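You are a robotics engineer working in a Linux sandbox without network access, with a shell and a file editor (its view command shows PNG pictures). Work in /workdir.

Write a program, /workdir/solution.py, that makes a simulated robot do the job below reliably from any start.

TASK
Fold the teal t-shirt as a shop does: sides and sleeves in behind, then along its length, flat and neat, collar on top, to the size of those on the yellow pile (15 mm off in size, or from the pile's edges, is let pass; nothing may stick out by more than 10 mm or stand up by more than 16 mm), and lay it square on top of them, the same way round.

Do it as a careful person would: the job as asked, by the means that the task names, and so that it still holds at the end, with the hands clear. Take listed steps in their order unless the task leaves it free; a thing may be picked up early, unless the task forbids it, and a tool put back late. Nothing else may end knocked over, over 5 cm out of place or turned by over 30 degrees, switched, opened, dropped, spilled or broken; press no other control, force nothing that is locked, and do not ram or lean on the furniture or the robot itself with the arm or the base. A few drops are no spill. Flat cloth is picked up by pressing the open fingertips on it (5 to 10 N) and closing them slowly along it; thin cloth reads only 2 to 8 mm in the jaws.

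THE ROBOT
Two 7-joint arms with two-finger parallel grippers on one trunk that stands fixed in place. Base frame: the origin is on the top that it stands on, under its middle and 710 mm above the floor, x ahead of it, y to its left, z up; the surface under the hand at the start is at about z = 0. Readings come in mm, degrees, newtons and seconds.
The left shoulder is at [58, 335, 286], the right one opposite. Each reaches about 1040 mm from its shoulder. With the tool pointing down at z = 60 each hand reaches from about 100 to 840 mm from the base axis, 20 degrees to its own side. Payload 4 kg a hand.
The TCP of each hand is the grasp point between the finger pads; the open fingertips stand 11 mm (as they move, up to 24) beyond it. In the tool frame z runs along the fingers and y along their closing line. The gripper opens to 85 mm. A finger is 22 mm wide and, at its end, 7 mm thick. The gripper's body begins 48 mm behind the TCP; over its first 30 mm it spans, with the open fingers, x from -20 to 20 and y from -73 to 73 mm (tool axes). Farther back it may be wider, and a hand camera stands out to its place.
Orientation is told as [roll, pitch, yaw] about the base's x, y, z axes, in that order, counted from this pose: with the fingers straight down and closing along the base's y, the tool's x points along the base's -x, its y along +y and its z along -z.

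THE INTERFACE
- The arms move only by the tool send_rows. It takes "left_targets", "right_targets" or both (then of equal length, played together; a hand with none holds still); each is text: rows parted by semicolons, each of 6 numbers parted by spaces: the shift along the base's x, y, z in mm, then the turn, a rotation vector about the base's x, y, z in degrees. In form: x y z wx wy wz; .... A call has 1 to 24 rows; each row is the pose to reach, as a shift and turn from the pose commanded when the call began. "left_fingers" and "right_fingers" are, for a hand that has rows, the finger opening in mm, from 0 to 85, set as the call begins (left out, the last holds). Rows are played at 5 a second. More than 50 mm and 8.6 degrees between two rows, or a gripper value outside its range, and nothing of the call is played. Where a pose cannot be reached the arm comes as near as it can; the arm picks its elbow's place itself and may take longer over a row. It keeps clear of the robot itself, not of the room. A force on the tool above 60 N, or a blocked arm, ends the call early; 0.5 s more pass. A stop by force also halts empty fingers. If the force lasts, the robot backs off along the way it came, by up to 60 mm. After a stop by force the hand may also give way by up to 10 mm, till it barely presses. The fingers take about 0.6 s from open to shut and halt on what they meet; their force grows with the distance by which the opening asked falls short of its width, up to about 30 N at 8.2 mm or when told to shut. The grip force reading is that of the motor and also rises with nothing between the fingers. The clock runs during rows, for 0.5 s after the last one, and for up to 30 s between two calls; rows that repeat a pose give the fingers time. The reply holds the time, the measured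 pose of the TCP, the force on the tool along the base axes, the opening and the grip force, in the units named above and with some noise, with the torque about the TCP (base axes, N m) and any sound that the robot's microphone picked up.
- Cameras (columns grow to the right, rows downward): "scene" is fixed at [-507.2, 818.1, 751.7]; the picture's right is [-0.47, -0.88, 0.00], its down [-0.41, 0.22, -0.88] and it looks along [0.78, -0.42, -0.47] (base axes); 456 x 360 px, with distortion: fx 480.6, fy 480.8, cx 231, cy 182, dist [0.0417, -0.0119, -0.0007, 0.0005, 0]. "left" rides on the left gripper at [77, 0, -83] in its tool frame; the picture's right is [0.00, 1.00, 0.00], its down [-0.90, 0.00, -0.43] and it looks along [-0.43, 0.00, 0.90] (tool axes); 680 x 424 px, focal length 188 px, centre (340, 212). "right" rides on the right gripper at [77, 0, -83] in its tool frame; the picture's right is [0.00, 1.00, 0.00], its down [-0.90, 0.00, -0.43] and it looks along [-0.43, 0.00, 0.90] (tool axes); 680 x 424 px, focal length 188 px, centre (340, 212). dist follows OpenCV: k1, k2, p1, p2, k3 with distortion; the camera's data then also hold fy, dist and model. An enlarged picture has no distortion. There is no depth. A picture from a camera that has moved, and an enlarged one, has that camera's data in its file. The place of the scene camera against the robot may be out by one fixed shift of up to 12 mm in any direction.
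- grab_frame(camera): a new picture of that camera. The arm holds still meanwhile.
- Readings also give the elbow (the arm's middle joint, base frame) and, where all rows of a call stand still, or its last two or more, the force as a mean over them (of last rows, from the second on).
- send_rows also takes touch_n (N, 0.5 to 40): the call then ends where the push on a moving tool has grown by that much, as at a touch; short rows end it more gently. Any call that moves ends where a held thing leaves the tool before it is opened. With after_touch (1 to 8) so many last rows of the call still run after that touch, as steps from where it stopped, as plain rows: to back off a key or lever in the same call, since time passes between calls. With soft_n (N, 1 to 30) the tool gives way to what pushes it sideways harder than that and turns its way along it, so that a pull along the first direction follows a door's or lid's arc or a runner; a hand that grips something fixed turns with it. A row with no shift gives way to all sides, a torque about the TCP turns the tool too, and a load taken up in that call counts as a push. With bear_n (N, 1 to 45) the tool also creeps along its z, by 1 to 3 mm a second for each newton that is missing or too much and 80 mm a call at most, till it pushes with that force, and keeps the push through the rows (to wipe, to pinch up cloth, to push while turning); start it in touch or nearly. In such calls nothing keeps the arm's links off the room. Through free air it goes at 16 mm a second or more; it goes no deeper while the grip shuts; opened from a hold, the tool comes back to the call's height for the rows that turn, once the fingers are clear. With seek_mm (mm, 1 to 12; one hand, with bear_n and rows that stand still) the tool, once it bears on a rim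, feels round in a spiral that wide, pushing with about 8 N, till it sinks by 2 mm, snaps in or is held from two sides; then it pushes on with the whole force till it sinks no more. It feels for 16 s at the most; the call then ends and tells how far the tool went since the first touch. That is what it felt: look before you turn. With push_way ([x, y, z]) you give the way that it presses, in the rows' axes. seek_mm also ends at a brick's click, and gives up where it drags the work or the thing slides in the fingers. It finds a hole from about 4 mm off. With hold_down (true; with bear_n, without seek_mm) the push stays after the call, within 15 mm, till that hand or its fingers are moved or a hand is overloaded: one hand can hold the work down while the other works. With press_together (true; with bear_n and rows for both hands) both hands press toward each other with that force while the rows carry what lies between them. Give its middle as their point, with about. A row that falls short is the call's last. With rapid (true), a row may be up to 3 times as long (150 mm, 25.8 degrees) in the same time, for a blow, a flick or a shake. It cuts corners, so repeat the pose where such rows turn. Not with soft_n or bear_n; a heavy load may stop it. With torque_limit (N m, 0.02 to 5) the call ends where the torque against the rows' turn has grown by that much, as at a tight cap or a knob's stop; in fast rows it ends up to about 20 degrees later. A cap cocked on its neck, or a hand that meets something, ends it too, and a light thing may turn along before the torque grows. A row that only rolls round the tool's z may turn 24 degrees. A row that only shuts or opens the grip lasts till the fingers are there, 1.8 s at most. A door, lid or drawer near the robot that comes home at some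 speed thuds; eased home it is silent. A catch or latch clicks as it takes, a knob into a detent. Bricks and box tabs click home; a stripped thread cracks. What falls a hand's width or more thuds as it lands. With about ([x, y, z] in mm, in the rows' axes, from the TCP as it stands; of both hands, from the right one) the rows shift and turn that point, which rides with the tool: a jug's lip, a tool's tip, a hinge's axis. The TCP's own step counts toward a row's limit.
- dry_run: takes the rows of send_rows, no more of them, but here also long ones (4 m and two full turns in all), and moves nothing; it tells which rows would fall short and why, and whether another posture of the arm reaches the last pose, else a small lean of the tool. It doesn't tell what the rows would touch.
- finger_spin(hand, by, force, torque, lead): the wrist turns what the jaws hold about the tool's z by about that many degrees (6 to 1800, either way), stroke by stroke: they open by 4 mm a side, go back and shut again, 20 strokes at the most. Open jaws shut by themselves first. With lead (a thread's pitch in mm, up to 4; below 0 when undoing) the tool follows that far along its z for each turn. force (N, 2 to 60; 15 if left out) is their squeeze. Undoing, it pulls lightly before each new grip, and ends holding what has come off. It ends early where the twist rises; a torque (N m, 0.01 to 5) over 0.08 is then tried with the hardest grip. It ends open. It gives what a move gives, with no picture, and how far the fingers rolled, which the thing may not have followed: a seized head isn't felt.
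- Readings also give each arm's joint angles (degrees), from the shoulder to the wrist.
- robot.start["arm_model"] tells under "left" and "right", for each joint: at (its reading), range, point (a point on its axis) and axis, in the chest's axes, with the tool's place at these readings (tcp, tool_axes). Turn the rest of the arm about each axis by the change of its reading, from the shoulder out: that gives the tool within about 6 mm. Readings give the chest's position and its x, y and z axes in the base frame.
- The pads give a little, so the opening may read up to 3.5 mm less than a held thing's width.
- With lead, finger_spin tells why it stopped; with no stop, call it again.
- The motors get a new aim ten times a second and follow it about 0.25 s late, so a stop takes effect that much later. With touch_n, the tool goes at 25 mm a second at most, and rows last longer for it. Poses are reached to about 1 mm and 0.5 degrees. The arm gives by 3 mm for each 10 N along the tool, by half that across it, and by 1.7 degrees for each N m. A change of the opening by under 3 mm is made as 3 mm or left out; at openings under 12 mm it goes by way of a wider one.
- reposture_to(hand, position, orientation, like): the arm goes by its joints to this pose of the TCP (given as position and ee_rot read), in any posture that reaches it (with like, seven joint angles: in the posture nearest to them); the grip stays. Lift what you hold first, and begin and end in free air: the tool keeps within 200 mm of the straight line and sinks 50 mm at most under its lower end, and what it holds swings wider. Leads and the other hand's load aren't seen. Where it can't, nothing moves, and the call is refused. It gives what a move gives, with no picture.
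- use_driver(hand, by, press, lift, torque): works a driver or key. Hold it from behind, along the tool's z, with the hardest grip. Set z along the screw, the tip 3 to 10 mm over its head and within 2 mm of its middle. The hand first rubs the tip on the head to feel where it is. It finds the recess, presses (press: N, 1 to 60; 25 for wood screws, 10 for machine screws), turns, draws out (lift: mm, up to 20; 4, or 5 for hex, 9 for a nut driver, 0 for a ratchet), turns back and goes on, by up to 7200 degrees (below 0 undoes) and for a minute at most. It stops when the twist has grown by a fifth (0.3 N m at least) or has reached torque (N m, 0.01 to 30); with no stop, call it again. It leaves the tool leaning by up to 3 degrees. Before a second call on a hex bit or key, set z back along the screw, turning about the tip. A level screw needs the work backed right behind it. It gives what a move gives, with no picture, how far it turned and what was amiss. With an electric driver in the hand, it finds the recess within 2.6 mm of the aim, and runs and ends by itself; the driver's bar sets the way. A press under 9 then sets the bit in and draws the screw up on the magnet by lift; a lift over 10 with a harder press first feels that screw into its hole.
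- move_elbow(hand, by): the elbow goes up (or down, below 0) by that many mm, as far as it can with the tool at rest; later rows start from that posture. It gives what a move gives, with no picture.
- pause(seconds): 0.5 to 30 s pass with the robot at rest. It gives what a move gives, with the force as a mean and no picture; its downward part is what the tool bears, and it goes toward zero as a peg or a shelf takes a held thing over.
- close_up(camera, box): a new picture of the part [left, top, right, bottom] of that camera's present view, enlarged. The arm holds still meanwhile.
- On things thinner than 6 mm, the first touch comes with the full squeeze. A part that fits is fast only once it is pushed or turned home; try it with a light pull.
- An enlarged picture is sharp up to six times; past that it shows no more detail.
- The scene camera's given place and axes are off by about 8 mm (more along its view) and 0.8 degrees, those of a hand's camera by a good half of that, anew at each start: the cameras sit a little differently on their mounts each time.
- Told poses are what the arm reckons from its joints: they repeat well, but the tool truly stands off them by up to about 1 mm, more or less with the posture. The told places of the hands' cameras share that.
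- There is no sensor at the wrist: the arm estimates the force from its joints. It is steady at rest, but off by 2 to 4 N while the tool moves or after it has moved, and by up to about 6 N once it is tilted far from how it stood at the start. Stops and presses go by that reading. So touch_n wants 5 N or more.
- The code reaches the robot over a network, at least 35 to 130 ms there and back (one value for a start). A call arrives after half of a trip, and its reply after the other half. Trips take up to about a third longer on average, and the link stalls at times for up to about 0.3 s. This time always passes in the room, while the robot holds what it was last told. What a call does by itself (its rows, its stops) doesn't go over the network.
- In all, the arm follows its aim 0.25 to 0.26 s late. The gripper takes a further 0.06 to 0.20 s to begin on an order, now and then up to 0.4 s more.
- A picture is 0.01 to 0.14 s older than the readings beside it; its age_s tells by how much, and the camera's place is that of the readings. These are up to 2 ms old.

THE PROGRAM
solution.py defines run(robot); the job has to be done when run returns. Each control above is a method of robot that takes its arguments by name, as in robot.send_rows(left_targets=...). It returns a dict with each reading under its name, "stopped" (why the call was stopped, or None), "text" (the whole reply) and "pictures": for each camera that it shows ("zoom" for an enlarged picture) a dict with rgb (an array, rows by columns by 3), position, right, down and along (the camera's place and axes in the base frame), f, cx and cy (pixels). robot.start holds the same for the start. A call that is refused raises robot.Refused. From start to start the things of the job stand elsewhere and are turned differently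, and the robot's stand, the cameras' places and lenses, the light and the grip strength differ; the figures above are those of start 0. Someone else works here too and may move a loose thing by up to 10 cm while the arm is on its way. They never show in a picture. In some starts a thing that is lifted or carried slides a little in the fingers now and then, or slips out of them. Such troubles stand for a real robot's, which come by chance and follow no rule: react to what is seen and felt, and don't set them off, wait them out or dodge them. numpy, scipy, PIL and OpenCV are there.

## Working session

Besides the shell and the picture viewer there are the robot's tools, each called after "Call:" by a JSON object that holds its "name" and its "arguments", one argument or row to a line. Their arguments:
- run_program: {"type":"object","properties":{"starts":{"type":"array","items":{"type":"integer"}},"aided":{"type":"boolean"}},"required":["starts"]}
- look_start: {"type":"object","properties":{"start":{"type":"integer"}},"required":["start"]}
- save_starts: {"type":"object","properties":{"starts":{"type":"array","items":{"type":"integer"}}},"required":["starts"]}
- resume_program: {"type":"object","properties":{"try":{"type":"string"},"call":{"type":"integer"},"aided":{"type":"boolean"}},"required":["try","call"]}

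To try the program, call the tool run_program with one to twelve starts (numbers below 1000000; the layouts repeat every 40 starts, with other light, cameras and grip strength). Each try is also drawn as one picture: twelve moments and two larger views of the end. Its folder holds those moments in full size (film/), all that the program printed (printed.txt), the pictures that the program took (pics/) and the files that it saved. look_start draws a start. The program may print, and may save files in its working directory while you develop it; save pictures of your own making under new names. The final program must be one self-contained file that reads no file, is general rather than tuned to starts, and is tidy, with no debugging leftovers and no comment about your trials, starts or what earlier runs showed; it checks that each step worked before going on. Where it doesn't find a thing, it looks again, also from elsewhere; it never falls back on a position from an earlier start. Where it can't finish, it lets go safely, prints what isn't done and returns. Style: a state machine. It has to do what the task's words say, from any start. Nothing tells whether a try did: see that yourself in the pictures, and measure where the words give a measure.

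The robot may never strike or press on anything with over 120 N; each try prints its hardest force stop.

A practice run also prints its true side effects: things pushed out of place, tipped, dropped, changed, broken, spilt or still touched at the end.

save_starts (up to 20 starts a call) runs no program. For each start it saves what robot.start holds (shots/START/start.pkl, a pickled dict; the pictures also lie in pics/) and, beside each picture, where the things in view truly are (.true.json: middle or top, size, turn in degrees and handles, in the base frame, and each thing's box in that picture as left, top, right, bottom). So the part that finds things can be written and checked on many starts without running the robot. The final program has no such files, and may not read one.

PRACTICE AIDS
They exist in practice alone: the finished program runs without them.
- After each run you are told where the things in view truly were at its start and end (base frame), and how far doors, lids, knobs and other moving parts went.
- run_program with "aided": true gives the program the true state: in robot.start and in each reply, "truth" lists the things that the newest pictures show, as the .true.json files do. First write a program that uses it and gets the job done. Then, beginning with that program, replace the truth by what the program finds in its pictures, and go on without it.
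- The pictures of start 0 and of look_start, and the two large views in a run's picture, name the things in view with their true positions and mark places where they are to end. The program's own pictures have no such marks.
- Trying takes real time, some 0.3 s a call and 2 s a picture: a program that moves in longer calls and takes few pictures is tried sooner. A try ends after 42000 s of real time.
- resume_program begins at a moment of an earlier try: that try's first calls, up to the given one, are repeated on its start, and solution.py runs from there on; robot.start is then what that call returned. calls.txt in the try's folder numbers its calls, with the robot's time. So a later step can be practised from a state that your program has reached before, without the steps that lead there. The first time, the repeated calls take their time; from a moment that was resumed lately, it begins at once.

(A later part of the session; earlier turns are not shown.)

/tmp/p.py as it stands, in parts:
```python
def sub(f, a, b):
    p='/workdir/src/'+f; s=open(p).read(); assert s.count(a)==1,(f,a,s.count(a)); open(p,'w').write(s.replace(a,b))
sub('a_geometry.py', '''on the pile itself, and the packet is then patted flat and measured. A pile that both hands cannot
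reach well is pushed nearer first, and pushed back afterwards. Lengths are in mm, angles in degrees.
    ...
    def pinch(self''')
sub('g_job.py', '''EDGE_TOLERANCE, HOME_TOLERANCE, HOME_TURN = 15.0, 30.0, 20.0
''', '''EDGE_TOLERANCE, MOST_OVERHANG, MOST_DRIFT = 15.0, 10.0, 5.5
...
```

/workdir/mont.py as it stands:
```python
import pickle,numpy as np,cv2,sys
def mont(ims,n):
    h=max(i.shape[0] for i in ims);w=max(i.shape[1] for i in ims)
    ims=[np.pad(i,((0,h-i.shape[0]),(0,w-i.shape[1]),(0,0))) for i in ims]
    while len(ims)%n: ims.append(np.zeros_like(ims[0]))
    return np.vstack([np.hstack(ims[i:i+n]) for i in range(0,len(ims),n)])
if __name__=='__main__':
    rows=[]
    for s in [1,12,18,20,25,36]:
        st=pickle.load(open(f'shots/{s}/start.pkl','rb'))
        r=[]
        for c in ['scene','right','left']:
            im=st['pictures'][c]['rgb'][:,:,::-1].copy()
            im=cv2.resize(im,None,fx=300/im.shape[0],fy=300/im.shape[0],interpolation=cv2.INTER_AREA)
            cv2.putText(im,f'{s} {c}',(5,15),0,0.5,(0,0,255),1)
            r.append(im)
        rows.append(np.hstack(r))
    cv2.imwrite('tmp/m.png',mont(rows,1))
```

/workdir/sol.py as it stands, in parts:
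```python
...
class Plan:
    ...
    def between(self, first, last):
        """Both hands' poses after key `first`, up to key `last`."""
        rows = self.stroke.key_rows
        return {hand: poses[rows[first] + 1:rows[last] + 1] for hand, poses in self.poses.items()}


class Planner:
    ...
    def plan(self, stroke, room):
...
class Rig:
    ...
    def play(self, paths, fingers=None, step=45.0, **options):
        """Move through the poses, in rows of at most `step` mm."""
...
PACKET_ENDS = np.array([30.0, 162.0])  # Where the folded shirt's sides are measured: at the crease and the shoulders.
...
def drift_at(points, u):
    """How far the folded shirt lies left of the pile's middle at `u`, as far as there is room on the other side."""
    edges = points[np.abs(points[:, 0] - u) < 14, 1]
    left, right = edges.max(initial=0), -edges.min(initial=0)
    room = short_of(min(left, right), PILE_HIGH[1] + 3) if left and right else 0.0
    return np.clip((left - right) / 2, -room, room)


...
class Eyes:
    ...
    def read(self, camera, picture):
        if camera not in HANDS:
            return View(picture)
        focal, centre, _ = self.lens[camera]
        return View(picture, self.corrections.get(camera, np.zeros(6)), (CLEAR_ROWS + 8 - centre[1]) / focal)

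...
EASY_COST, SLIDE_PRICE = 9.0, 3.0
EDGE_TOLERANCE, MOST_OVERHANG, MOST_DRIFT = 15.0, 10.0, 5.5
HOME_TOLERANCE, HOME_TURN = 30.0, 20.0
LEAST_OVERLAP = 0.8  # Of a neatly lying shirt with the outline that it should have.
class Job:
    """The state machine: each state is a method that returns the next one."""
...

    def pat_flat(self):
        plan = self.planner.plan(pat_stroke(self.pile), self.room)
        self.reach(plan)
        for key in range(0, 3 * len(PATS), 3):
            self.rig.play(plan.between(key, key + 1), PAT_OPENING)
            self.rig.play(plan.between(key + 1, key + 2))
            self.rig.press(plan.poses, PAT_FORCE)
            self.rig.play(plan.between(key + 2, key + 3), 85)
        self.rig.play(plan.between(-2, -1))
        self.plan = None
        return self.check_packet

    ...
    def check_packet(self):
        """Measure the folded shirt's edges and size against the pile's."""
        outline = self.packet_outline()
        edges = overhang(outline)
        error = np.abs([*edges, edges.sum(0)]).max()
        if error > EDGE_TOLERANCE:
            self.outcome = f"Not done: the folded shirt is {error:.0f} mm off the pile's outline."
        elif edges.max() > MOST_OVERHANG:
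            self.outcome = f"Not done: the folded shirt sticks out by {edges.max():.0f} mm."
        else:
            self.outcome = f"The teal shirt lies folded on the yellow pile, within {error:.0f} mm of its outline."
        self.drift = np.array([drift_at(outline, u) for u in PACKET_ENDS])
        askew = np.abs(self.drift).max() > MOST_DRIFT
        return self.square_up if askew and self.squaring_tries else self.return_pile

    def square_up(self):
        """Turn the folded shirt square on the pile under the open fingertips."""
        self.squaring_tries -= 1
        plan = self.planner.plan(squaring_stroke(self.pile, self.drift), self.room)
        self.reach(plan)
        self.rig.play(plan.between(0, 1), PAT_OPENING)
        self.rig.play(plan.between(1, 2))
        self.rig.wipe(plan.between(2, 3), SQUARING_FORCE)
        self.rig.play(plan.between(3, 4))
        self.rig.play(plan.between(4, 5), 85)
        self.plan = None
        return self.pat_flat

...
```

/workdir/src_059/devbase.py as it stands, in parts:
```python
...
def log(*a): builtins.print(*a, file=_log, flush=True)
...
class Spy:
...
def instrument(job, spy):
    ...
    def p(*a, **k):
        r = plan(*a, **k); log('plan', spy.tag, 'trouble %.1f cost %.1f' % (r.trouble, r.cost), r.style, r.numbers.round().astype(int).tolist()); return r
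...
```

View /workdir/tmp/m.png

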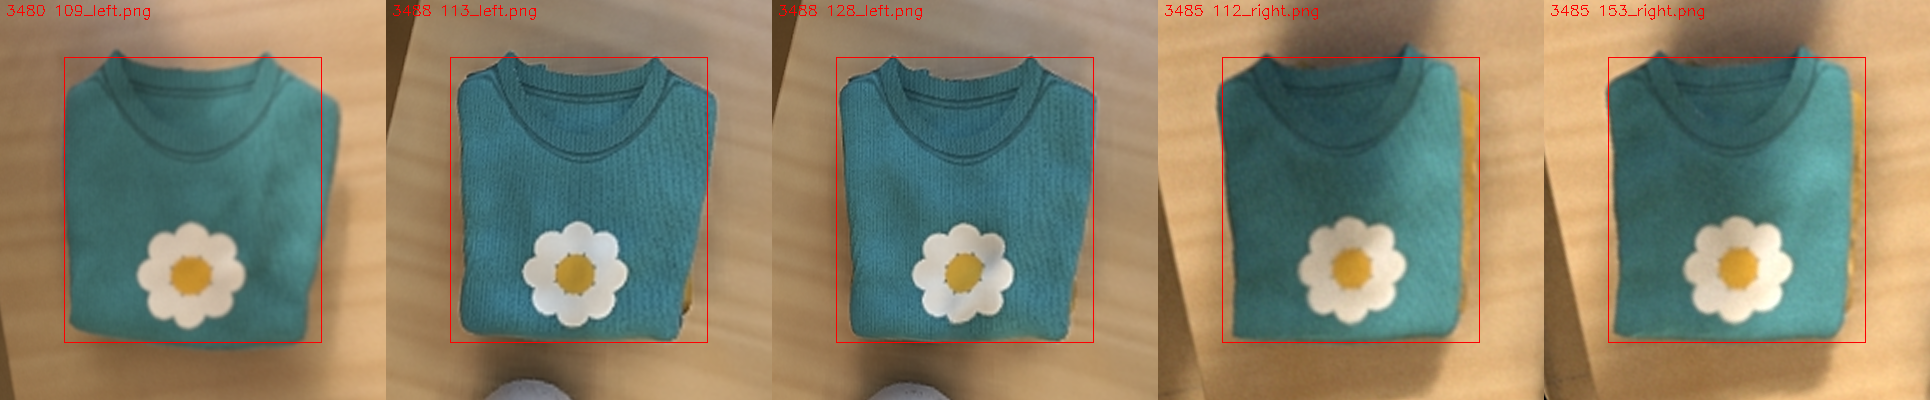

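```bash
cd /workdir; cat > /tmp/p3.py <<'EOF'
exec(open('/tmp/p.py').read().split("sub('a_geometry")[0])
sub('g_job.py', '''        self.squaring_tries -= 1
''', '''        self.squaring_tries, self.after_setback = self.squaring_tries - 1, self.pat_flat
''')
sub('g_job.py', '''        self.rig.play(plan.between(3, 4))
        self.rig.play(plan.between(4, 5), 85)
''', '''        self.rig.play(plan.between(3, 5), 85)
''')
sub('g_job.py', '''    def pat_flat(self):
''', '''    def pat_flat(self):
        self.after_setback = self.check_packet
''')
sub('g_job.py', '''        if error > EDGE_TOLERANCE:
            self.outcome = f"Not done: the folded shirt is {error:.0f} mm off the pile's outline."
        elif edges.max() > MOST_OVERHANG:
            self.outcome = f"Not done: the folded shirt sticks out by {edges.max():.0f} mm."
        else:
            self.outcome = f"The teal shirt lies folded on the yellow pile, within {error:.0f} mm of its outline."
        self.drift = np.array([drift_at(outline, u) for u in PACKET_ENDS])
        askew = np.abs(self.drift).max() > MOST_DRIFT
''', '''        neat = error <= EDGE_TOLERANCE and edges.max() <= MOST_OVERHANG
        if neat:
            self.outcome = f"The teal shirt lies folded on the yellow pile, within {error:.0f} mm of its outline."
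        else:
            self.outcome = (f"Not done: the folded shirt is {error:.0f} mm off the pile's outline"
                            f" and overhangs it by {max(edges.max(), 0):.0f} mm.")
        self.drift = np.array([drift_at(outline, u) for u in PACKET_ENDS])
        askew = np.abs(self.drift).max() > (MOST_DRIFT if neat else MOST_DRIFT / 2)
''')
EOF
python /tmp/p3.py; ./build.sh g_job.py; cp solution.py sol.py
cat > src/dev13.py <<'EOF'
MOST_DRIFT = -1
def run(robot):
    spy = Spy(robot); job = Job(spy); instrument(job, spy); log('VARIANT', 0)
    job.run()
EOF
./build.sh g_job.py devbase.py dev13.py; ./mall.sh 1 24; python msum.py 1 24; grep -E "STATE|Traceback|Error|SETBACK" tmp/o1.txt | tr '\n' ' '; grep -c . tmp/o24.txt;  grep -E "Traceback|Error|SETBACK" tmp/o24.txt
./build.sh g_job.py; cmp solution.py sol.py; awk 'length>120' solution.py; rm -rf src_060; cp -r src src_060; cp solution.py tmp/solution_060.py; sed -n '/def pat_flat/,/bringing the pile/p' solution.py
```

```text
1 | 0.0 0.0 2.0 | 0.0 | 2.2 .. 2.2  ["Not done: the folded shirt is 20 mm off the pile's outline and overhan"] cpu 62 t 286 35 
24 | 0.8 0.7 62.5 | 0.7 | 60.3 52.0 49.3 52.0 .. 5.3 slide ["Not done: the folded shirt is 20 mm off the pile's outline and overhan"] cpu 143 t 268 29 
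STATE find_shirt STATE measure_shirt STATE find_pile STATE fold_first_side STATE check_shirt STATE fold_second_side STATE check_shirt STATE measure_pile STATE fold_onto_pile STATE pat_flat STATE check_packet STATE pat_flat STATE check_packet STATE pat_flat STATE check_packet STATE return_pile 87
    def pat_flat(self):
        self.after_setback = self.check_packet
        plan = self.planner.plan(pat_stroke(self.pile), self.room)
        self.reach(plan)
        for key in range(0, 3 * len(PATS), 3):
            self.rig.play(plan.between(key, key + 1), PAT_OPENING)
            self.rig.play(plan.between(key + 1, key + 2))
            self.rig.press(plan.poses, PAT_FORCE)
            self.rig.play(plan.between(key + 2, key + 3), 85)
        self.rig.play(plan.between(-2, -1))
        self.plan = None
        return self.check_packet

    def packet_outline(self):
        """The folded shirt's outline, as (u, v) points in the pile's frame."""
        yaws = []
        for _ in range(3):
            view, _, yaw = self.look(self.pile.box(PILE_LOW - 28, PILE_HIGH + 28, PACKET_TOP), unlike=yaws)
            outline, seen = trace(view, Sheet(self.pile, (-150, -250), (350, 250), PACKET_TOP, 1), TEAL)
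            if seen > 0.6:
                return self.pile.local(outline)[:, :2]
            yaws.append(yaw)
        raise Setback("the folded shirt is not seen on the pile")

    def check_packet(self):
        """Measure the folded shirt's edges and size against the pile's."""
        outline = self.packet_outline()
        edges = overhang(outline)
        error = np.abs([*edges, edges.sum(0)]).max()
        neat = error <= EDGE_TOLERANCE and edges.max() <= MOST_OVERHANG
        if neat:
            self.outcome = f"The teal shirt lies folded on the yellow pile, within {error:.0f} mm of its outline."
        else:
            self.outcome = (f"Not done: the folded shirt is {error:.0f} mm off the pile's outline"
                            f" and overhangs it by {max(edges.max(), 0):.0f} mm.")
        self.drift = np.array([drift_at(outline, u) for u in PACKET_ENDS])
        askew = np.abs(self.drift).max() > (MOST_DRIFT if neat else MOST_DRIFT / 2)
        return self.square_up if askew and self.squaring_tries else self.return_pile

    def square_up(self):
        """Turn the folded shirt square on the pile under the open fingertips."""
        self.squaring_tries, self.after_setback = self.squaring_tries - 1, self.pat_flat
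        plan = self.planner.plan(squaring_stroke(self.pile, self.drift), self.room)
        self.reach(plan)
        self.rig.play(plan.between(0, 1), PAT_OPENING)
        self.rig.play(plan.between(1, 2))
        self.rig.wipe(plan.between(2, 3), SQUARING_FORCE)
        self.rig.play(plan.between(3, 5), 85)
        self.plan = None
        return self.pat_flat

    # ---- bringing the pile within reach of both hands
```

```bash
cd /workdir; cat > /tmp/p4.py <<'EOF'
exec(open('/tmp/p.py').read().split("sub('a_geometry")[0])
sub('g_job.py', '''EDGE_TOLERANCE, MOST_OVERHANG, MOST_DRIFT = 15.0, 10.0, 5.5
''', '''EDGE_TOLERANCE, MOST_OVERHANG = 15.0, 10.0
MOST_DRIFT, MENDABLE = 5.5, 26.0  # A folded shirt that is off by an amount between these is turned square.
''')
sub('g_job.py', '''        return self.square_up if askew and self.squaring_tries else self.return_pile
''', '''        return self.square_up if askew and error < MENDABLE and self.squaring_tries else self.return_pile
''')
EOF
python /tmp/p4.py; ./build.sh g_job.py devbase.py dev13.py; ./mall.sh 1; python msum.py 1;  grep -E "STATE|Traceback|Error|SETBACK" tmp/o1.txt | tail -6 | tr '\n' ' '; ./build.sh g_job.py; cp solution.py sol.py; awk 'length>120' solution.py; rm -rf src_060; cp -r src src_060; cp solution.py tmp/solution_060.py; grep -c "log(" solution.py
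```

```text
1 | 0.0 0.0 2.0 | 0.0 | 2.2 .. 2.2  ["Not done: the folded shirt is 20 mm off the pile's outline and overhan"] cpu 59 t 286 35 
STATE check_packet STATE pat_flat STATE check_packet STATE pat_flat STATE check_packet STATE return_pile 0
```

Call:
{"name": "run_program", "arguments": {
  "starts": [3492,3493,3494,3495,3496,3497,3498,3499,3500,3501,3502,3503]
}}

```text
start 3492: the program ran to its end; ended at 220 s after 90 calls; force stops 0; side effects: none; picture: runs/060_start3492/film.png
truly, at the start (base frame, mm): teal t-shirt middle [240.0, -80.0, 2.0], its own corners (two of the hem, then the upper outer ends) [[376.0, 135.0, 2.0], [76.0, 114.0, 3.0], [18.0, -197.0, 3.0], [477.0, -164.0, 3.0]], the middle of its top edge [253.0, -259.0, 2.0], 100% lying open; folded yellow t-shirt middle [515.0, 86.0, 30.0], turned -165.0 degrees; folded yellow t-shirt middle [522.0, 93.0, 10.0], turned -167.0 degrees
truly, at the end (base frame, mm): teal t-shirt middle [512.0, 96.0, 52.0], its own corners (two of the hem, then the upper outer ends) [[561.0, 9.0, 55.0], [515.0, 7.0, 53.0], [570.0, 59.0, 50.0], [477.0, 47.0, 56.0]], the middle of its top edge [543.0, 7.0, 56.0], 27% lying open; folded yellow t-shirt middle [515.0, 86.0, 30.0], turned -165.0 degrees; folded yellow t-shirt middle [522.0, 93.0, 10.0], turned -167.0 degrees
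truly, parts that move: window handle turns from 0 (shut) to 90 (open) degrees: 0 at the start, 0 to 0 on the way, 0 at the end
The teal shirt lies folded on the yellow pile, within 6 mm of its outline.

start 3493: the program ran to its end; ended at 290 s after 128 calls; force stops 0; side effects: none; picture: runs/060_start3493/film.png
truly, at the start (base frame, mm): teal t-shirt middle [334.0, 141.0, 2.0], its own corners (two of the hem, then the upper outer ends) [[120.0, 279.0, 2.0], [138.0, -21.0, 2.0], [448.0, -83.0, 3.0], [421.0, 377.0, 3.0]], the middle of its top edge [514.0, 152.0, 2.0], 100% lying open; folded yellow t-shirt middle [166.0, 530.0, 30.0], turned -89.0 degrees; yellow shampoo bar box middle [280.0, -193.0, 15.0], turned -93.0 degrees; folded yellow t-shirt middle [161.0, 534.0, 10.0], turned -92.0 degrees; green curl butter jar middle [190.0, -200.0, 21.0], turned -97.0 degrees; purple scalp oil box middle [360.0, -260.0, 17.0], turned -88.0 degrees; silver edge balm tin middle [260.0, -285.0, 14.0], turned -81.0 degrees
truly, at the end (base frame, mm): teal t-shirt middle [157.0, 528.0, 52.0], its own corners (two of the hem, then the upper outer ends) [[253.0, 545.0, 57.0], [250.0, 517.0, 50.0], [205.0, 571.0, 51.0], [191.0, 479.0, 54.0]], the middle of its top edge [249.0, 537.0, 57.0], 26% lying open; folded yellow t-shirt middle [166.0, 530.0, 30.0], turned -89.0 degrees; folded yellow t-shirt middle [161.0, 534.0, 10.0], turned -92.0 degrees
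truly, parts that move: window handle turns from 0 (shut) to 90 (open) degrees: 0 at the start, 0 to 0 on the way, 0 at the end
The teal shirt lies folded on the yellow pile, within 8 mm of its outline.

start 3494: the program ran to its end; ended at 227 s after 90 calls; force stops 0; side effects: none; picture: runs/060_start3494/film.png
truly, at the start (base frame, mm): teal t-shirt middle [380.0, 190.0, 2.0], its own corners (two of the hem, then the upper outer ends) [[165.0, 326.0, 2.0], [186.0, 26.0, 3.0], [497.0, -33.0, 3.0], [465.0, 427.0, 3.0]], the middle of its top edge [560.0, 203.0, 2.0], 100% lying open; folded yellow t-shirt middle [248.0, 512.0, 30.0], turned -89.0 degrees; yellow shampoo bar box middle [330.0, -193.0, 15.0], turned -93.0 degrees; folded yellow t-shirt middle [242.0, 516.0, 10.0], turned -91.0 degrees; green curl butter jar middle [240.0, -200.0, 21.0], turned -97.0 degrees; purple scalp oil box middle [410.0, -260.0, 17.0], turned -88.0 degrees; silver edge balm tin middle [310.0, -285.0, 14.0], turned -81.0 degrees; pink hair mask jar middle [220.0, -285.0, 21.0], turned -86.0 degrees
truly, at the end (base frame, mm): teal t-shirt middle [240.0, 512.0, 52.0], its own corners (two of the hem, then the upper outer ends) [[340.0, 550.0, 55.0], [339.0, 489.0, 51.0], [284.0, 548.0, 50.0], [259.0, 456.0, 59.0]], the middle of its top edge [333.0, 512.0, 51.0], 27% lying open; folded yellow t-shirt middle [248.0, 512.0, 30.0], turned -89.0 degrees; folded yellow t-shirt middle [242.0, 516.0, 10.0], turned -91.0 degrees
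truly, parts that move: brown carton left top flap turns from 90 (shut) to 0 (open) degrees: 0 at the start, 0 to 0 on the way, 0 at the end; window handle turns from 0 (shut) to 90 (open) degrees: 0 at the start, 0 to 0 on the way, 0 at the end
The teal shirt lies folded on the yellow pile, within 8 mm of its outline.

start 3495: the program ran to its end; ended at 380 s after 113 calls; force stops 0; side effects: none; picture: runs/060_start3495/film.png
truly, at the start (base frame, mm): teal t-shirt middle [354.0, 191.0, 2.0], its own corners (two of the hem, then the upper outer ends) [[123.0, 298.0, 2.0], [183.0, 3.0, 3.0], [498.0, -15.0, 3.0], [407.0, 436.0, 3.0]], the middle of its top edge [530.0, 226.0, 2.0], 100% lying open; folded yellow t-shirt middle [251.0, 563.0, 30.0], turned -60.0 degrees; yellow shampoo bar box middle [330.0, -143.0, 15.0], turned -93.0 degrees; folded yellow t-shirt middle [242.0, 563.0, 10.0], turned -62.0 degrees; green curl butter jar middle [240.0, -150.0, 21.0], turned -97.0 degrees; purple scalp oil box middle [410.0, -210.0, 17.0], turned -88.0 degrees; silver edge balm tin middle [310.0, -235.0, 14.0], turned -81.0 degrees; pink hair mask jar middle [220.0, -235.0, 21.0], turned -86.0 degrees
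truly, at the end (base frame, mm): teal t-shirt middle [243.0, 558.0, 52.0], its own corners (two of the hem, then the upper outer ends) [[311.0, 632.0, 49.0], [321.0, 607.0, 54.0], [270.0, 602.0, 50.0], [293.0, 555.0, 57.0]], the middle of its top edge [318.0, 616.0, 57.0], 28% lying open; folded yellow t-shirt middle [252.0, 557.0, 30.0], turned -56.0 degrees; folded yellow t-shirt middle [244.0, 551.0, 10.0], turned -57.0 degrees; yellow shampoo bar box middle [330.0, -143.0, 15.0], turned -93.0 degrees; purple scalp oil box middle [410.0, -210.0, 17.0], turned -88.0 degrees
truly, parts that move: brown carton left bottom flap turns from 90 (shut) to 0 (open) degrees: 0 at the start, 0 to 0 on the way, 0 at the end
slide_pile: the yellow cloth has been moved
The teal shirt lies folded on the yellow pile, within 4 mm of its outline.

start 3496: the program ran to its end; ended at 236 s after 91 calls; force stops 0; side effects: none; picture: runs/060_start3496/film.png
truly, at the start (base frame, mm): teal t-shirt middle [343.0, 239.0, 2.0], its own corners (two of the hem, then the upper outer ends) [[136.0, 387.0, 2.0], [139.0, 86.0, 2.0], [446.0, 10.0, 3.0], [441.0, 470.0, 3.0]], the middle of its top edge [523.0, 241.0, 2.0], 100% lying open; yellow shampoo bar box middle [330.0, -93.0, 15.0], turned -93.0 degrees; green curl butter jar middle [240.0, -100.0, 21.0], turned -97.0 degrees; purple scalp oil box middle [410.0, -160.0, 17.0], turned -88.0 degrees; silver edge balm tin middle [310.0, -185.0, 14.0], turned -81.0 degrees; folded yellow t-shirt middle [206.0, 634.0, 30.0], turned -95.0 degrees; pink hair mask jar middle [220.0, -185.0, 21.0], turned -86.0 degrees; folded yellow t-shirt middle [200.0, 639.0, 10.0], turned -97.0 degrees
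truly, at the end (base frame, mm): teal t-shirt middle [196.0, 635.0, 52.0], its own corners (two of the hem, then the upper outer ends) [[295.0, 652.0, 56.0], [294.0, 591.0, 49.0], [247.0, 669.0, 50.0], [219.0, 582.0, 54.0]], the middle of its top edge [286.0, 630.0, 58.0], 28% lying open; folded yellow t-shirt middle [206.0, 634.0, 30.0], turned -95.0 degrees; folded yellow t-shirt middle [200.0, 639.0, 10.0], turned -97.0 degrees
truly, parts that move: brown carton left top flap turns from 90 (shut) to 0 (open) degrees: 0 at the start, 0 to 0 on the way, 0 at the end; brown carton left wall turns from 90 (shut) to 0 (open) degrees: 2 at the start, 2 to 2 on the way, 2 at the end; brown carton front top flap turns from 90 (shut) to 0 (open) degrees: 0 at the start, 0 to 0 on the way, 0 at the end; brown carton left bottom flap turns from 90 (shut) to 0 (open) degrees: 0 at the start, 0 to 0 on the way, 0 at the end
The teal shirt lies folded on the yellow pile, within 5 mm of its outline.

start 3497: the program ran to its end; ended at 339 s after 109 calls; force stops 0; side effects: none; picture: runs/060_start3497/film.png
truly, at the start (base frame, mm): teal t-shirt middle [363.0, 263.0, 2.0], its own corners (two of the hem, then the upper outer ends) [[147.0, 398.0, 2.0], [170.0, 98.0, 2.0], [481.0, 41.0, 3.0], [446.0, 500.0, 3.0]], the middle of its top edge [543.0, 277.0, 2.0], 100% lying open; yellow shampoo bar box middle [330.0, -93.0, 15.0], turned -93.0 degrees; folded yellow t-shirt middle [281.0, 648.0, 30.0], turned -84.0 degrees; green curl butter jar middle [240.0, -100.0, 21.0], turned -97.0 degrees; purple scalp oil box middle [410.0, -160.0, 17.0], turned -88.0 degrees; folded yellow t-shirt middle [275.0, 654.0, 10.0], turned -87.0 degrees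; silver edge balm tin middle [310.0, -185.0, 14.0], turned -81.0 degrees; pink hair mask jar middle [220.0, -185.0, 21.0], turned -86.0 degrees; window handle middle [799.0, 356.0, 367.0], turned to 0.0 degrees (shut 0.0, open 90.0); brown carton left top flap middle [395.0, -340.0, 10.0], turned to 0.0 degrees (shut 90.0, open 0.0)
truly, at the end (base frame, mm): teal t-shirt middle [272.0, 644.0, 52.0], its own corners (two of the hem, then the upper outer ends) [[366.0, 686.0, 55.0], [369.0, 631.0, 50.0], [293.0, 701.0, 50.0], [303.0, 592.0, 54.0]], the middle of its top edge [367.0, 658.0, 49.0], 26% lying open; folded yellow t-shirt middle [280.0, 641.0, 30.0], turned -81.0 degrees; folded yellow t-shirt middle [276.0, 639.0, 10.0], turned -85.0 degrees; window handle middle [799.0, 356.0, 367.0], turned to 0.0 degrees (shut 0.0, open 90.0)
truly, parts that move: window handle turns from 0 (shut) to 90 (open) degrees: 0 at the start, 0 to 0 on the way, 0 at the end; brown carton left top flap turns from 90 (shut) to 0 (open) degrees: 0 at the start, 0 to 0 on the way, 0 at the end
The teal shirt lies folded on the yellow pile, within 13 mm of its outline.

start 3498: the program ran to its end; ended at 220 s after 92 calls; force stops 0; side effects: none; picture: runs/060_start3498/film.png
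truly, at the start (base frame, mm): teal t-shirt middle [513.0, 66.0, 2.0], its own corners (two of the hem, then the upper outer ends) [[346.0, -126.0, 2.0], [646.0, -151.0, 3.0], [751.0, 147.0, 3.0], [293.0, 186.0, 3.0]], the middle of its top edge [529.0, 245.0, 2.0], 100% lying open; window handle middle [394.0, 499.0, 367.0], turned to 0.0 degrees (shut 0.0, open 90.0); folded yellow t-shirt middle [187.0, -63.0, 30.0], turned 20.0 degrees; folded yellow t-shirt middle [181.0, -71.0, 10.0], turned 17.0 degrees
truly, at the end (base frame, mm): teal t-shirt middle [187.0, -71.0, 52.0], its own corners (two of the hem, then the upper outer ends) [[116.0, 7.0, 54.0], [175.0, 26.0, 50.0], [130.0, -57.0, 50.0], [226.0, -25.0, 55.0]], the middle of its top edge [147.0, 15.0, 50.0], 27% lying open; folded yellow t-shirt middle [187.0, -63.0, 30.0], turned 20.0 degrees; folded yellow t-shirt middle [181.0, -71.0, 10.0], turned 17.0 degrees
truly, parts that move: window handle turns from 0 (shut) to 90 (open) degrees: 0 at the start, 0 to 0 on the way, 0 at the end; window sash turns from 0 (shut) to 80 (open) degrees: 0 at the start, 0 to 0 on the way, 0 at the end
The teal shirt lies folded on the yellow pile, within 5 mm of its outline.

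start 3499: the program ran to its end; ended at 226 s after 93 calls; force stops 0; side effects: none; picture: runs/060_start3499/film.png
truly, at the start (base frame, mm): teal t-shirt middle [497.0, 87.0, 2.0], its own corners (two of the hem, then the upper outer ends) [[375.0, -136.0, 2.0], [673.0, -97.0, 3.0], [712.0, 217.0, 3.0], [256.0, 157.0, 3.0]], the middle of its top edge [474.0, 265.0, 2.0], 100% lying open; window handle middle [394.0, 499.0, 367.0], turned to 0.0 degrees (shut 0.0, open 90.0); folded yellow t-shirt middle [203.0, -124.0, 30.0], turned 15.0 degrees; folded yellow t-shirt middle [196.0, -132.0, 10.0], turned 12.0 degrees; window sash middle [543.0, 572.0, 680.0], turned to 0.0 degrees (shut 0.0, open 80.0)
truly, at the end (base frame, mm): teal t-shirt middle [203.0, -133.0, 51.0], its own corners (two of the hem, then the upper outer ends) [[147.0, -47.0, 55.0], [192.0, -38.0, 51.0], [154.0, -94.0, 50.0], [237.0, -98.0, 53.0]], the middle of its top edge [176.0, -42.0, 53.0], 27% lying open; folded yellow t-shirt middle [203.0, -124.0, 30.0], turned 15.0 degrees; folded yellow t-shirt middle [196.0, -132.0, 10.0], turned 12.0 degrees
truly, parts that move: window handle turns from 0 (shut) to 90 (open) degrees: 0 at the start, 0 to 0 on the way, 0 at the end; window sash turns from 0 (shut) to 80 (open) degrees: 0 at the start, 0 to 0 on the way, 0 at the end
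The teal shirt lies folded on the yellow pile, within 3 mm of its outline.

start 3500: the program ran to its end; ended at 258 s after 96 calls; force stops 0; side effects: none; picture: runs/060_start3500/film.png
truly, at the start (base frame, mm): teal t-shirt middle [262.0, -28.0, 2.0], its own corners (two of the hem, then the upper outer ends) [[20.0, -106.0, 2.0], [264.0, -282.0, 2.0], [508.0, -81.0, 3.0], [135.0, 189.0, 3.0]], the middle of its top edge [368.0, 118.0, 2.0], 100% lying open; window handle middle [489.0, 357.0, 367.0], turned to 0.0 degrees (shut 0.0, open 90.0); yellow shampoo bar box middle [476.0, -292.0, 15.0], turned -48.0 degrees; purple scalp oil box middle [580.0, -283.0, 17.0], turned -43.0 degrees; silver edge balm tin middle [527.0, -371.0, 14.0], turned -36.0 degrees; green curl butter jar middle [417.0, -361.0, 21.0], turned -52.0 degrees; pink hair mask jar middle [463.0, -435.0, 21.0], turned -41.0 degrees; brown carton left top flap middle [696.0, -421.0, 10.0], turned to 0.0 degrees (shut 90.0, open 0.0); brown carton left wall middle [636.0, -481.0, 10.0], turned to 2.0 degrees (shut 90.0, open 0.0); brown carton front top flap middle [721.0, -439.0, 4.0], turned to 0.0 degrees (shut 90.0, open 0.0); brown carton middle [658.0, -502.0, 4.0], turned -45.0 degrees; brown carton left bottom flap middle [576.0, -541.0, 10.0], turned to 0.0 degrees (shut 90.0, open 0.0)
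truly, at the end (base frame, mm): teal t-shirt middle [-63.0, 185.0, 52.0], its own corners (two of the hem, then the upper outer ends) [[-35.0, 289.0, 54.0], [29.0, 249.0, 51.0], [-84.0, 237.0, 50.0], [-5.0, 176.0, 55.0]], the middle of its top edge [-16.0, 263.0, 54.0], 27% lying open; window handle middle [489.0, 357.0, 367.0], turned to 0.0 degrees (shut 0.0, open 90.0); folded yellow t-shirt middle [-58.0, 190.0, 30.0], turned -33.0 degrees; folded yellow t-shirt middle [-68.0, 190.0, 10.0], turned -36.0 degrees
truly, parts that move: window handle turns from 0 (shut) to 90 (open) degrees: 0 at the start, 0 to 0 on the way, 0 at the end; brown carton left top flap turns from 90 (shut) to 0 (open) degrees: 0 at the start, 0 to 0 on the way, 0 at the end; brown carton left wall turns from 90 (shut) to 0 (open) degrees: 2 at the start, 2 to 2 on the way, 2 at the end; brown carton front top flap turns from 90 (shut) to 0 (open) degrees: 0 at the start, 0 to 0 on the way, 0 at the end; brown carton left bottom flap turns from 90 (shut) to 0 (open) degrees: 0 at the start, 0 to 0 on the way, 0 at the end
The teal shirt lies folded on the yellow pile, within 4 mm of its outline.

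start 3501: the program ran to its end; ended at 262 s after 97 calls; force stops 0; side effects: none; picture: runs/060_start3501/film.png
truly, at the start (base frame, mm): teal t-shirt middle [283.0, -58.0, 2.0], its own corners (two of the hem, then the upper outer ends) [[82.0, 98.0, 2.0], [73.0, -203.0, 3.0], [377.0, -291.0, 3.0], [391.0, 169.0, 3.0]], the middle of its top edge [463.0, -64.0, 2.0], 100% lying open; yellow shampoo bar box middle [280.0, -393.0, 15.0], turned -93.0 degrees; purple scalp oil box middle [360.0, -460.0, 17.0], turned -88.0 degrees; folded yellow t-shirt middle [281.0, 351.0, 30.0], turned -79.0 degrees; green curl butter jar middle [190.0, -400.0, 21.0], turned -97.0 degrees; folded yellow t-shirt middle [274.0, 358.0, 10.0], turned -82.0 degrees; silver edge balm tin middle [260.0, -485.0, 14.0], turned -81.0 degrees
truly, at the end (base frame, mm): teal t-shirt middle [271.0, 351.0, 52.0], its own corners (two of the hem, then the upper outer ends) [[363.0, 391.0, 57.0], [367.0, 355.0, 59.0], [296.0, 404.0, 50.0], [307.0, 303.0, 54.0]], the middle of its top edge [363.0, 370.0, 64.0], 26% lying open; folded yellow t-shirt middle [281.0, 351.0, 30.0], turned -79.0 degrees; folded yellow t-shirt middle [274.0, 358.0, 10.0], turned -82.0 degrees
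truly, parts that move: window handle turns from 0 (shut) to 90 (open) degrees: 0 at the start, 0 to 0 on the way, 0 at the end
The teal shirt lies folded on the yellow pile, within 11 mm of its outline.

start 3502: the program ran to its end; ended at 213 s after 91 calls; force stops 0; side effects: none; picture: runs/060_start3502/film.png
truly, at the start (base frame, mm): teal t-shirt middle [400.0, 190.0, 2.0], its own corners (two of the hem, then the upper outer ends) [[174.0, 307.0, 2.0], [221.0, 9.0, 3.0], [535.0, -22.0, 3.0], [464.0, 433.0, 3.0]], the middle of its top edge [578.0, 217.0, 2.0], 100% lying open; yellow shampoo bar box middle [330.0, -143.0, 15.0], turned -93.0 degrees; green curl butter jar middle [240.0, -150.0, 21.0], turned -97.0 degrees; purple scalp oil box middle [410.0, -210.0, 17.0], turned -88.0 degrees; silver edge balm tin middle [310.0, -235.0, 14.0], turned -81.0 degrees; folded yellow t-shirt middle [194.0, 557.0, 30.0], turned -116.0 degrees; folded yellow t-shirt middle [186.0, 563.0, 10.0], turned -119.0 degrees; pink hair mask jar middle [220.0, -235.0, 21.0], turned -86.0 degrees
truly, at the end (base frame, mm): teal t-shirt middle [185.0, 557.0, 52.0], its own corners (two of the hem, then the upper outer ends) [[291.0, 536.0, 52.0], [259.0, 485.0, 48.0], [235.0, 582.0, 57.0], [182.0, 501.0, 54.0]], the middle of its top edge [270.0, 521.0, 54.0], 27% lying open; folded yellow t-shirt middle [194.0, 557.0, 30.0], turned -116.0 degrees; folded yellow t-shirt middle [186.0, 563.0, 10.0], turned -119.0 degrees
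truly, parts that move: brown carton left bottom flap turns from 90 (shut) to 0 (open) degrees: 0 at the start, 0 to 0 on the way, 0 at the end; window handle turns from 0 (shut) to 90 (open) degrees: 0 at the start, 0 to 0 on the way, 0 at the end
The teal shirt lies folded on the yellow pile, within 6 mm of its outline.

start 3503: the program ran to its end; ended at 451 s after 140 calls; force stops 0; side effects: none; picture: runs/060_start3503/film.png
truly, at the start (base frame, mm): teal t-shirt middle [289.0, 7.0, 2.0], its own corners (two of the hem, then the upper outer ends) [[44.0, -63.0, 2.0], [282.0, -248.0, 2.0], [532.0, -54.0, 3.0], [168.0, 227.0, 3.0]], the middle of its top edge [399.0, 149.0, 2.0], 100% lying open; window handle middle [490.0, 357.0, 367.0], turned to 0.0 degrees (shut 0.0, open 90.0); yellow shampoo bar box middle [476.0, -292.0, 15.0], turned -48.0 degrees; purple scalp oil box middle [580.0, -283.0, 17.0], turned -43.0 degrees; green curl butter jar middle [417.0, -361.0, 21.0], turned -52.0 degrees; silver edge balm tin middle [527.0, -371.0, 14.0], turned -36.0 degrees; pink hair mask jar middle [463.0, -435.0, 21.0], turned -41.0 degrees
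truly, at the end (base frame, mm): teal t-shirt middle [-86.0, 139.0, 52.0], its own corners (two of the hem, then the upper outer ends) [[-32.0, 211.0, 51.0], [0.0, 181.0, 46.0], [-73.0, 203.0, 51.0], [-39.0, 154.0, 56.0]], the middle of its top edge [-29.0, 214.0, 53.0], 27% lying open; window handle middle [490.0, 357.0, 367.0], turned to 0.0 degrees (shut 0.0, open 90.0); folded yellow t-shirt middle [-81.0, 149.0, 30.0], turned -42.0 degrees; folded yellow t-shirt middle [-88.0, 148.0, 10.0], turned -44.0 degrees
truly, parts that move: window handle turns from 0 (shut) to 90 (open) degrees: 0 at the start, 0 to 0 on the way, 0 at the end
check_packet: the folded shirt is not seen on the pile
check_packet: the folded shirt is not seen on the pile
check_packet: the folded shirt is not seen on the pile
check_packet: the folded shirt is not seen on the pile
check_packet: the folded shirt is not seen on the pile
check_packet: the folded shirt is not seen on the pile
check_packet: the folded shirt is not seen on the pile
check_packet: the folded shirt is not seen on the pile
Not done: the shirt is laid down, but has not been seen lying on the pile.
```

```bash
cd /workdir; cmp solution.py tmp/solution_060.py && echo clean; sed -i 's/^ENDS={/ENDS={3495:(252,557,-56),3497:(280,641,-81),3500:(-58,190,-33),3503:(-81,149,-42),/' fin.py; python fin.py '060_start349*' '060_start350[012]' | head -11 | cut -c1-120; cp tmp/m.png tmp/m1.png; ls runs/060_start3503/pics | grep png | tr '\n' ' '; python -c "
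import cv2,glob,numpy as np
from mont import mont
fs=sorted(glob.glob('runs/060_start3503/pics/*.png'))[-24:]
cv2.imwrite('tmp/m2.png',mont([cv2.imread(f) for f in fs[:6]],2))"
```

```text
clean
3492 views 2 crease +6 collar +0 right -1 left +0 | dlen +6 dwid -1 drift [-2.  0.] widths [151. 159. 169. 177. 178.] | 
3493 views 2 crease +5 collar -3 right -1 left -8 | dlen +1 dwid -9 drift [-2. -3.] widths [153. 161. 169. 171. 164.] | 
3494 views 2 crease +1 collar +1 right +1 left -5 | dlen +1 dwid -4 drift [ 0. -2.] widths [159. 164. 171. 175. 173.] | 
3495 views 2 crease +1 collar +4 right -2 left +0 | dlen +4 dwid -2 drift [4. 1.] widths [157. 164. 172. 178. 177.] | il
3496 views 2 crease +3 collar -3 right +1 left -2 | dlen -1 dwid -1 drift [ 1. -1.] widths [157. 166. 174. 178. 179.] | 
3497 views 2 crease +2 collar -0 right -9 left -3 | dlen +1 dwid -12 drift [6. 3.] widths [156. 158. 164. 164. 167.] | l
3498 views 2 crease +1 collar +6 right -7 left +4 | dlen +6 dwid -3 drift [2. 6.] widths [154. 163. 170. 175. 176.] | il
3499 views 2 crease -0 collar +0 right -3 left +0 | dlen +0 dwid -3 drift [2. 1.] widths [153. 162. 169. 175. 177.] | il
3500 views 2 crease -0 collar +1 right -2 left -2 | dlen +0 dwid -4 drift [-1.  0.] widths [154. 162. 168. 174. 175.] | 
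3501 views 2 crease -1 collar +3 right -7 left -6 | dlen +2 dwid -13 drift [1. 0.] widths [157. 161. 165. 166. 166.] | l
3502 views 2 crease -1 collar -0 right +1 left -7 | dlen -2 dwid -6 drift [-3. -4.] widths [155. 161. 166. 171. 174.] | 
000_left.png 000_right.png 000_scene.png 002_right.png 005_right.png 007_right.png 013_left.png 014_right.png 029_right.png 036_left.png 037_right.png 052_right.png 055_right.png 062_left.png 063_right.png 071_left.png 072_right.png 114_right.png 117_right.png 119_right.png 121_right.png 124_right.png 126_right.png 128_right.png 131_right.png 133_right.png 135_right.png 138_right.png 140_right.png 142_right.png 145_right.png 147_right.png 149_right.png 152_right.png 154_right.png 156_right.png 159_right.png 161_right.png 163_right.png 166_right.png 168_right.png 
```

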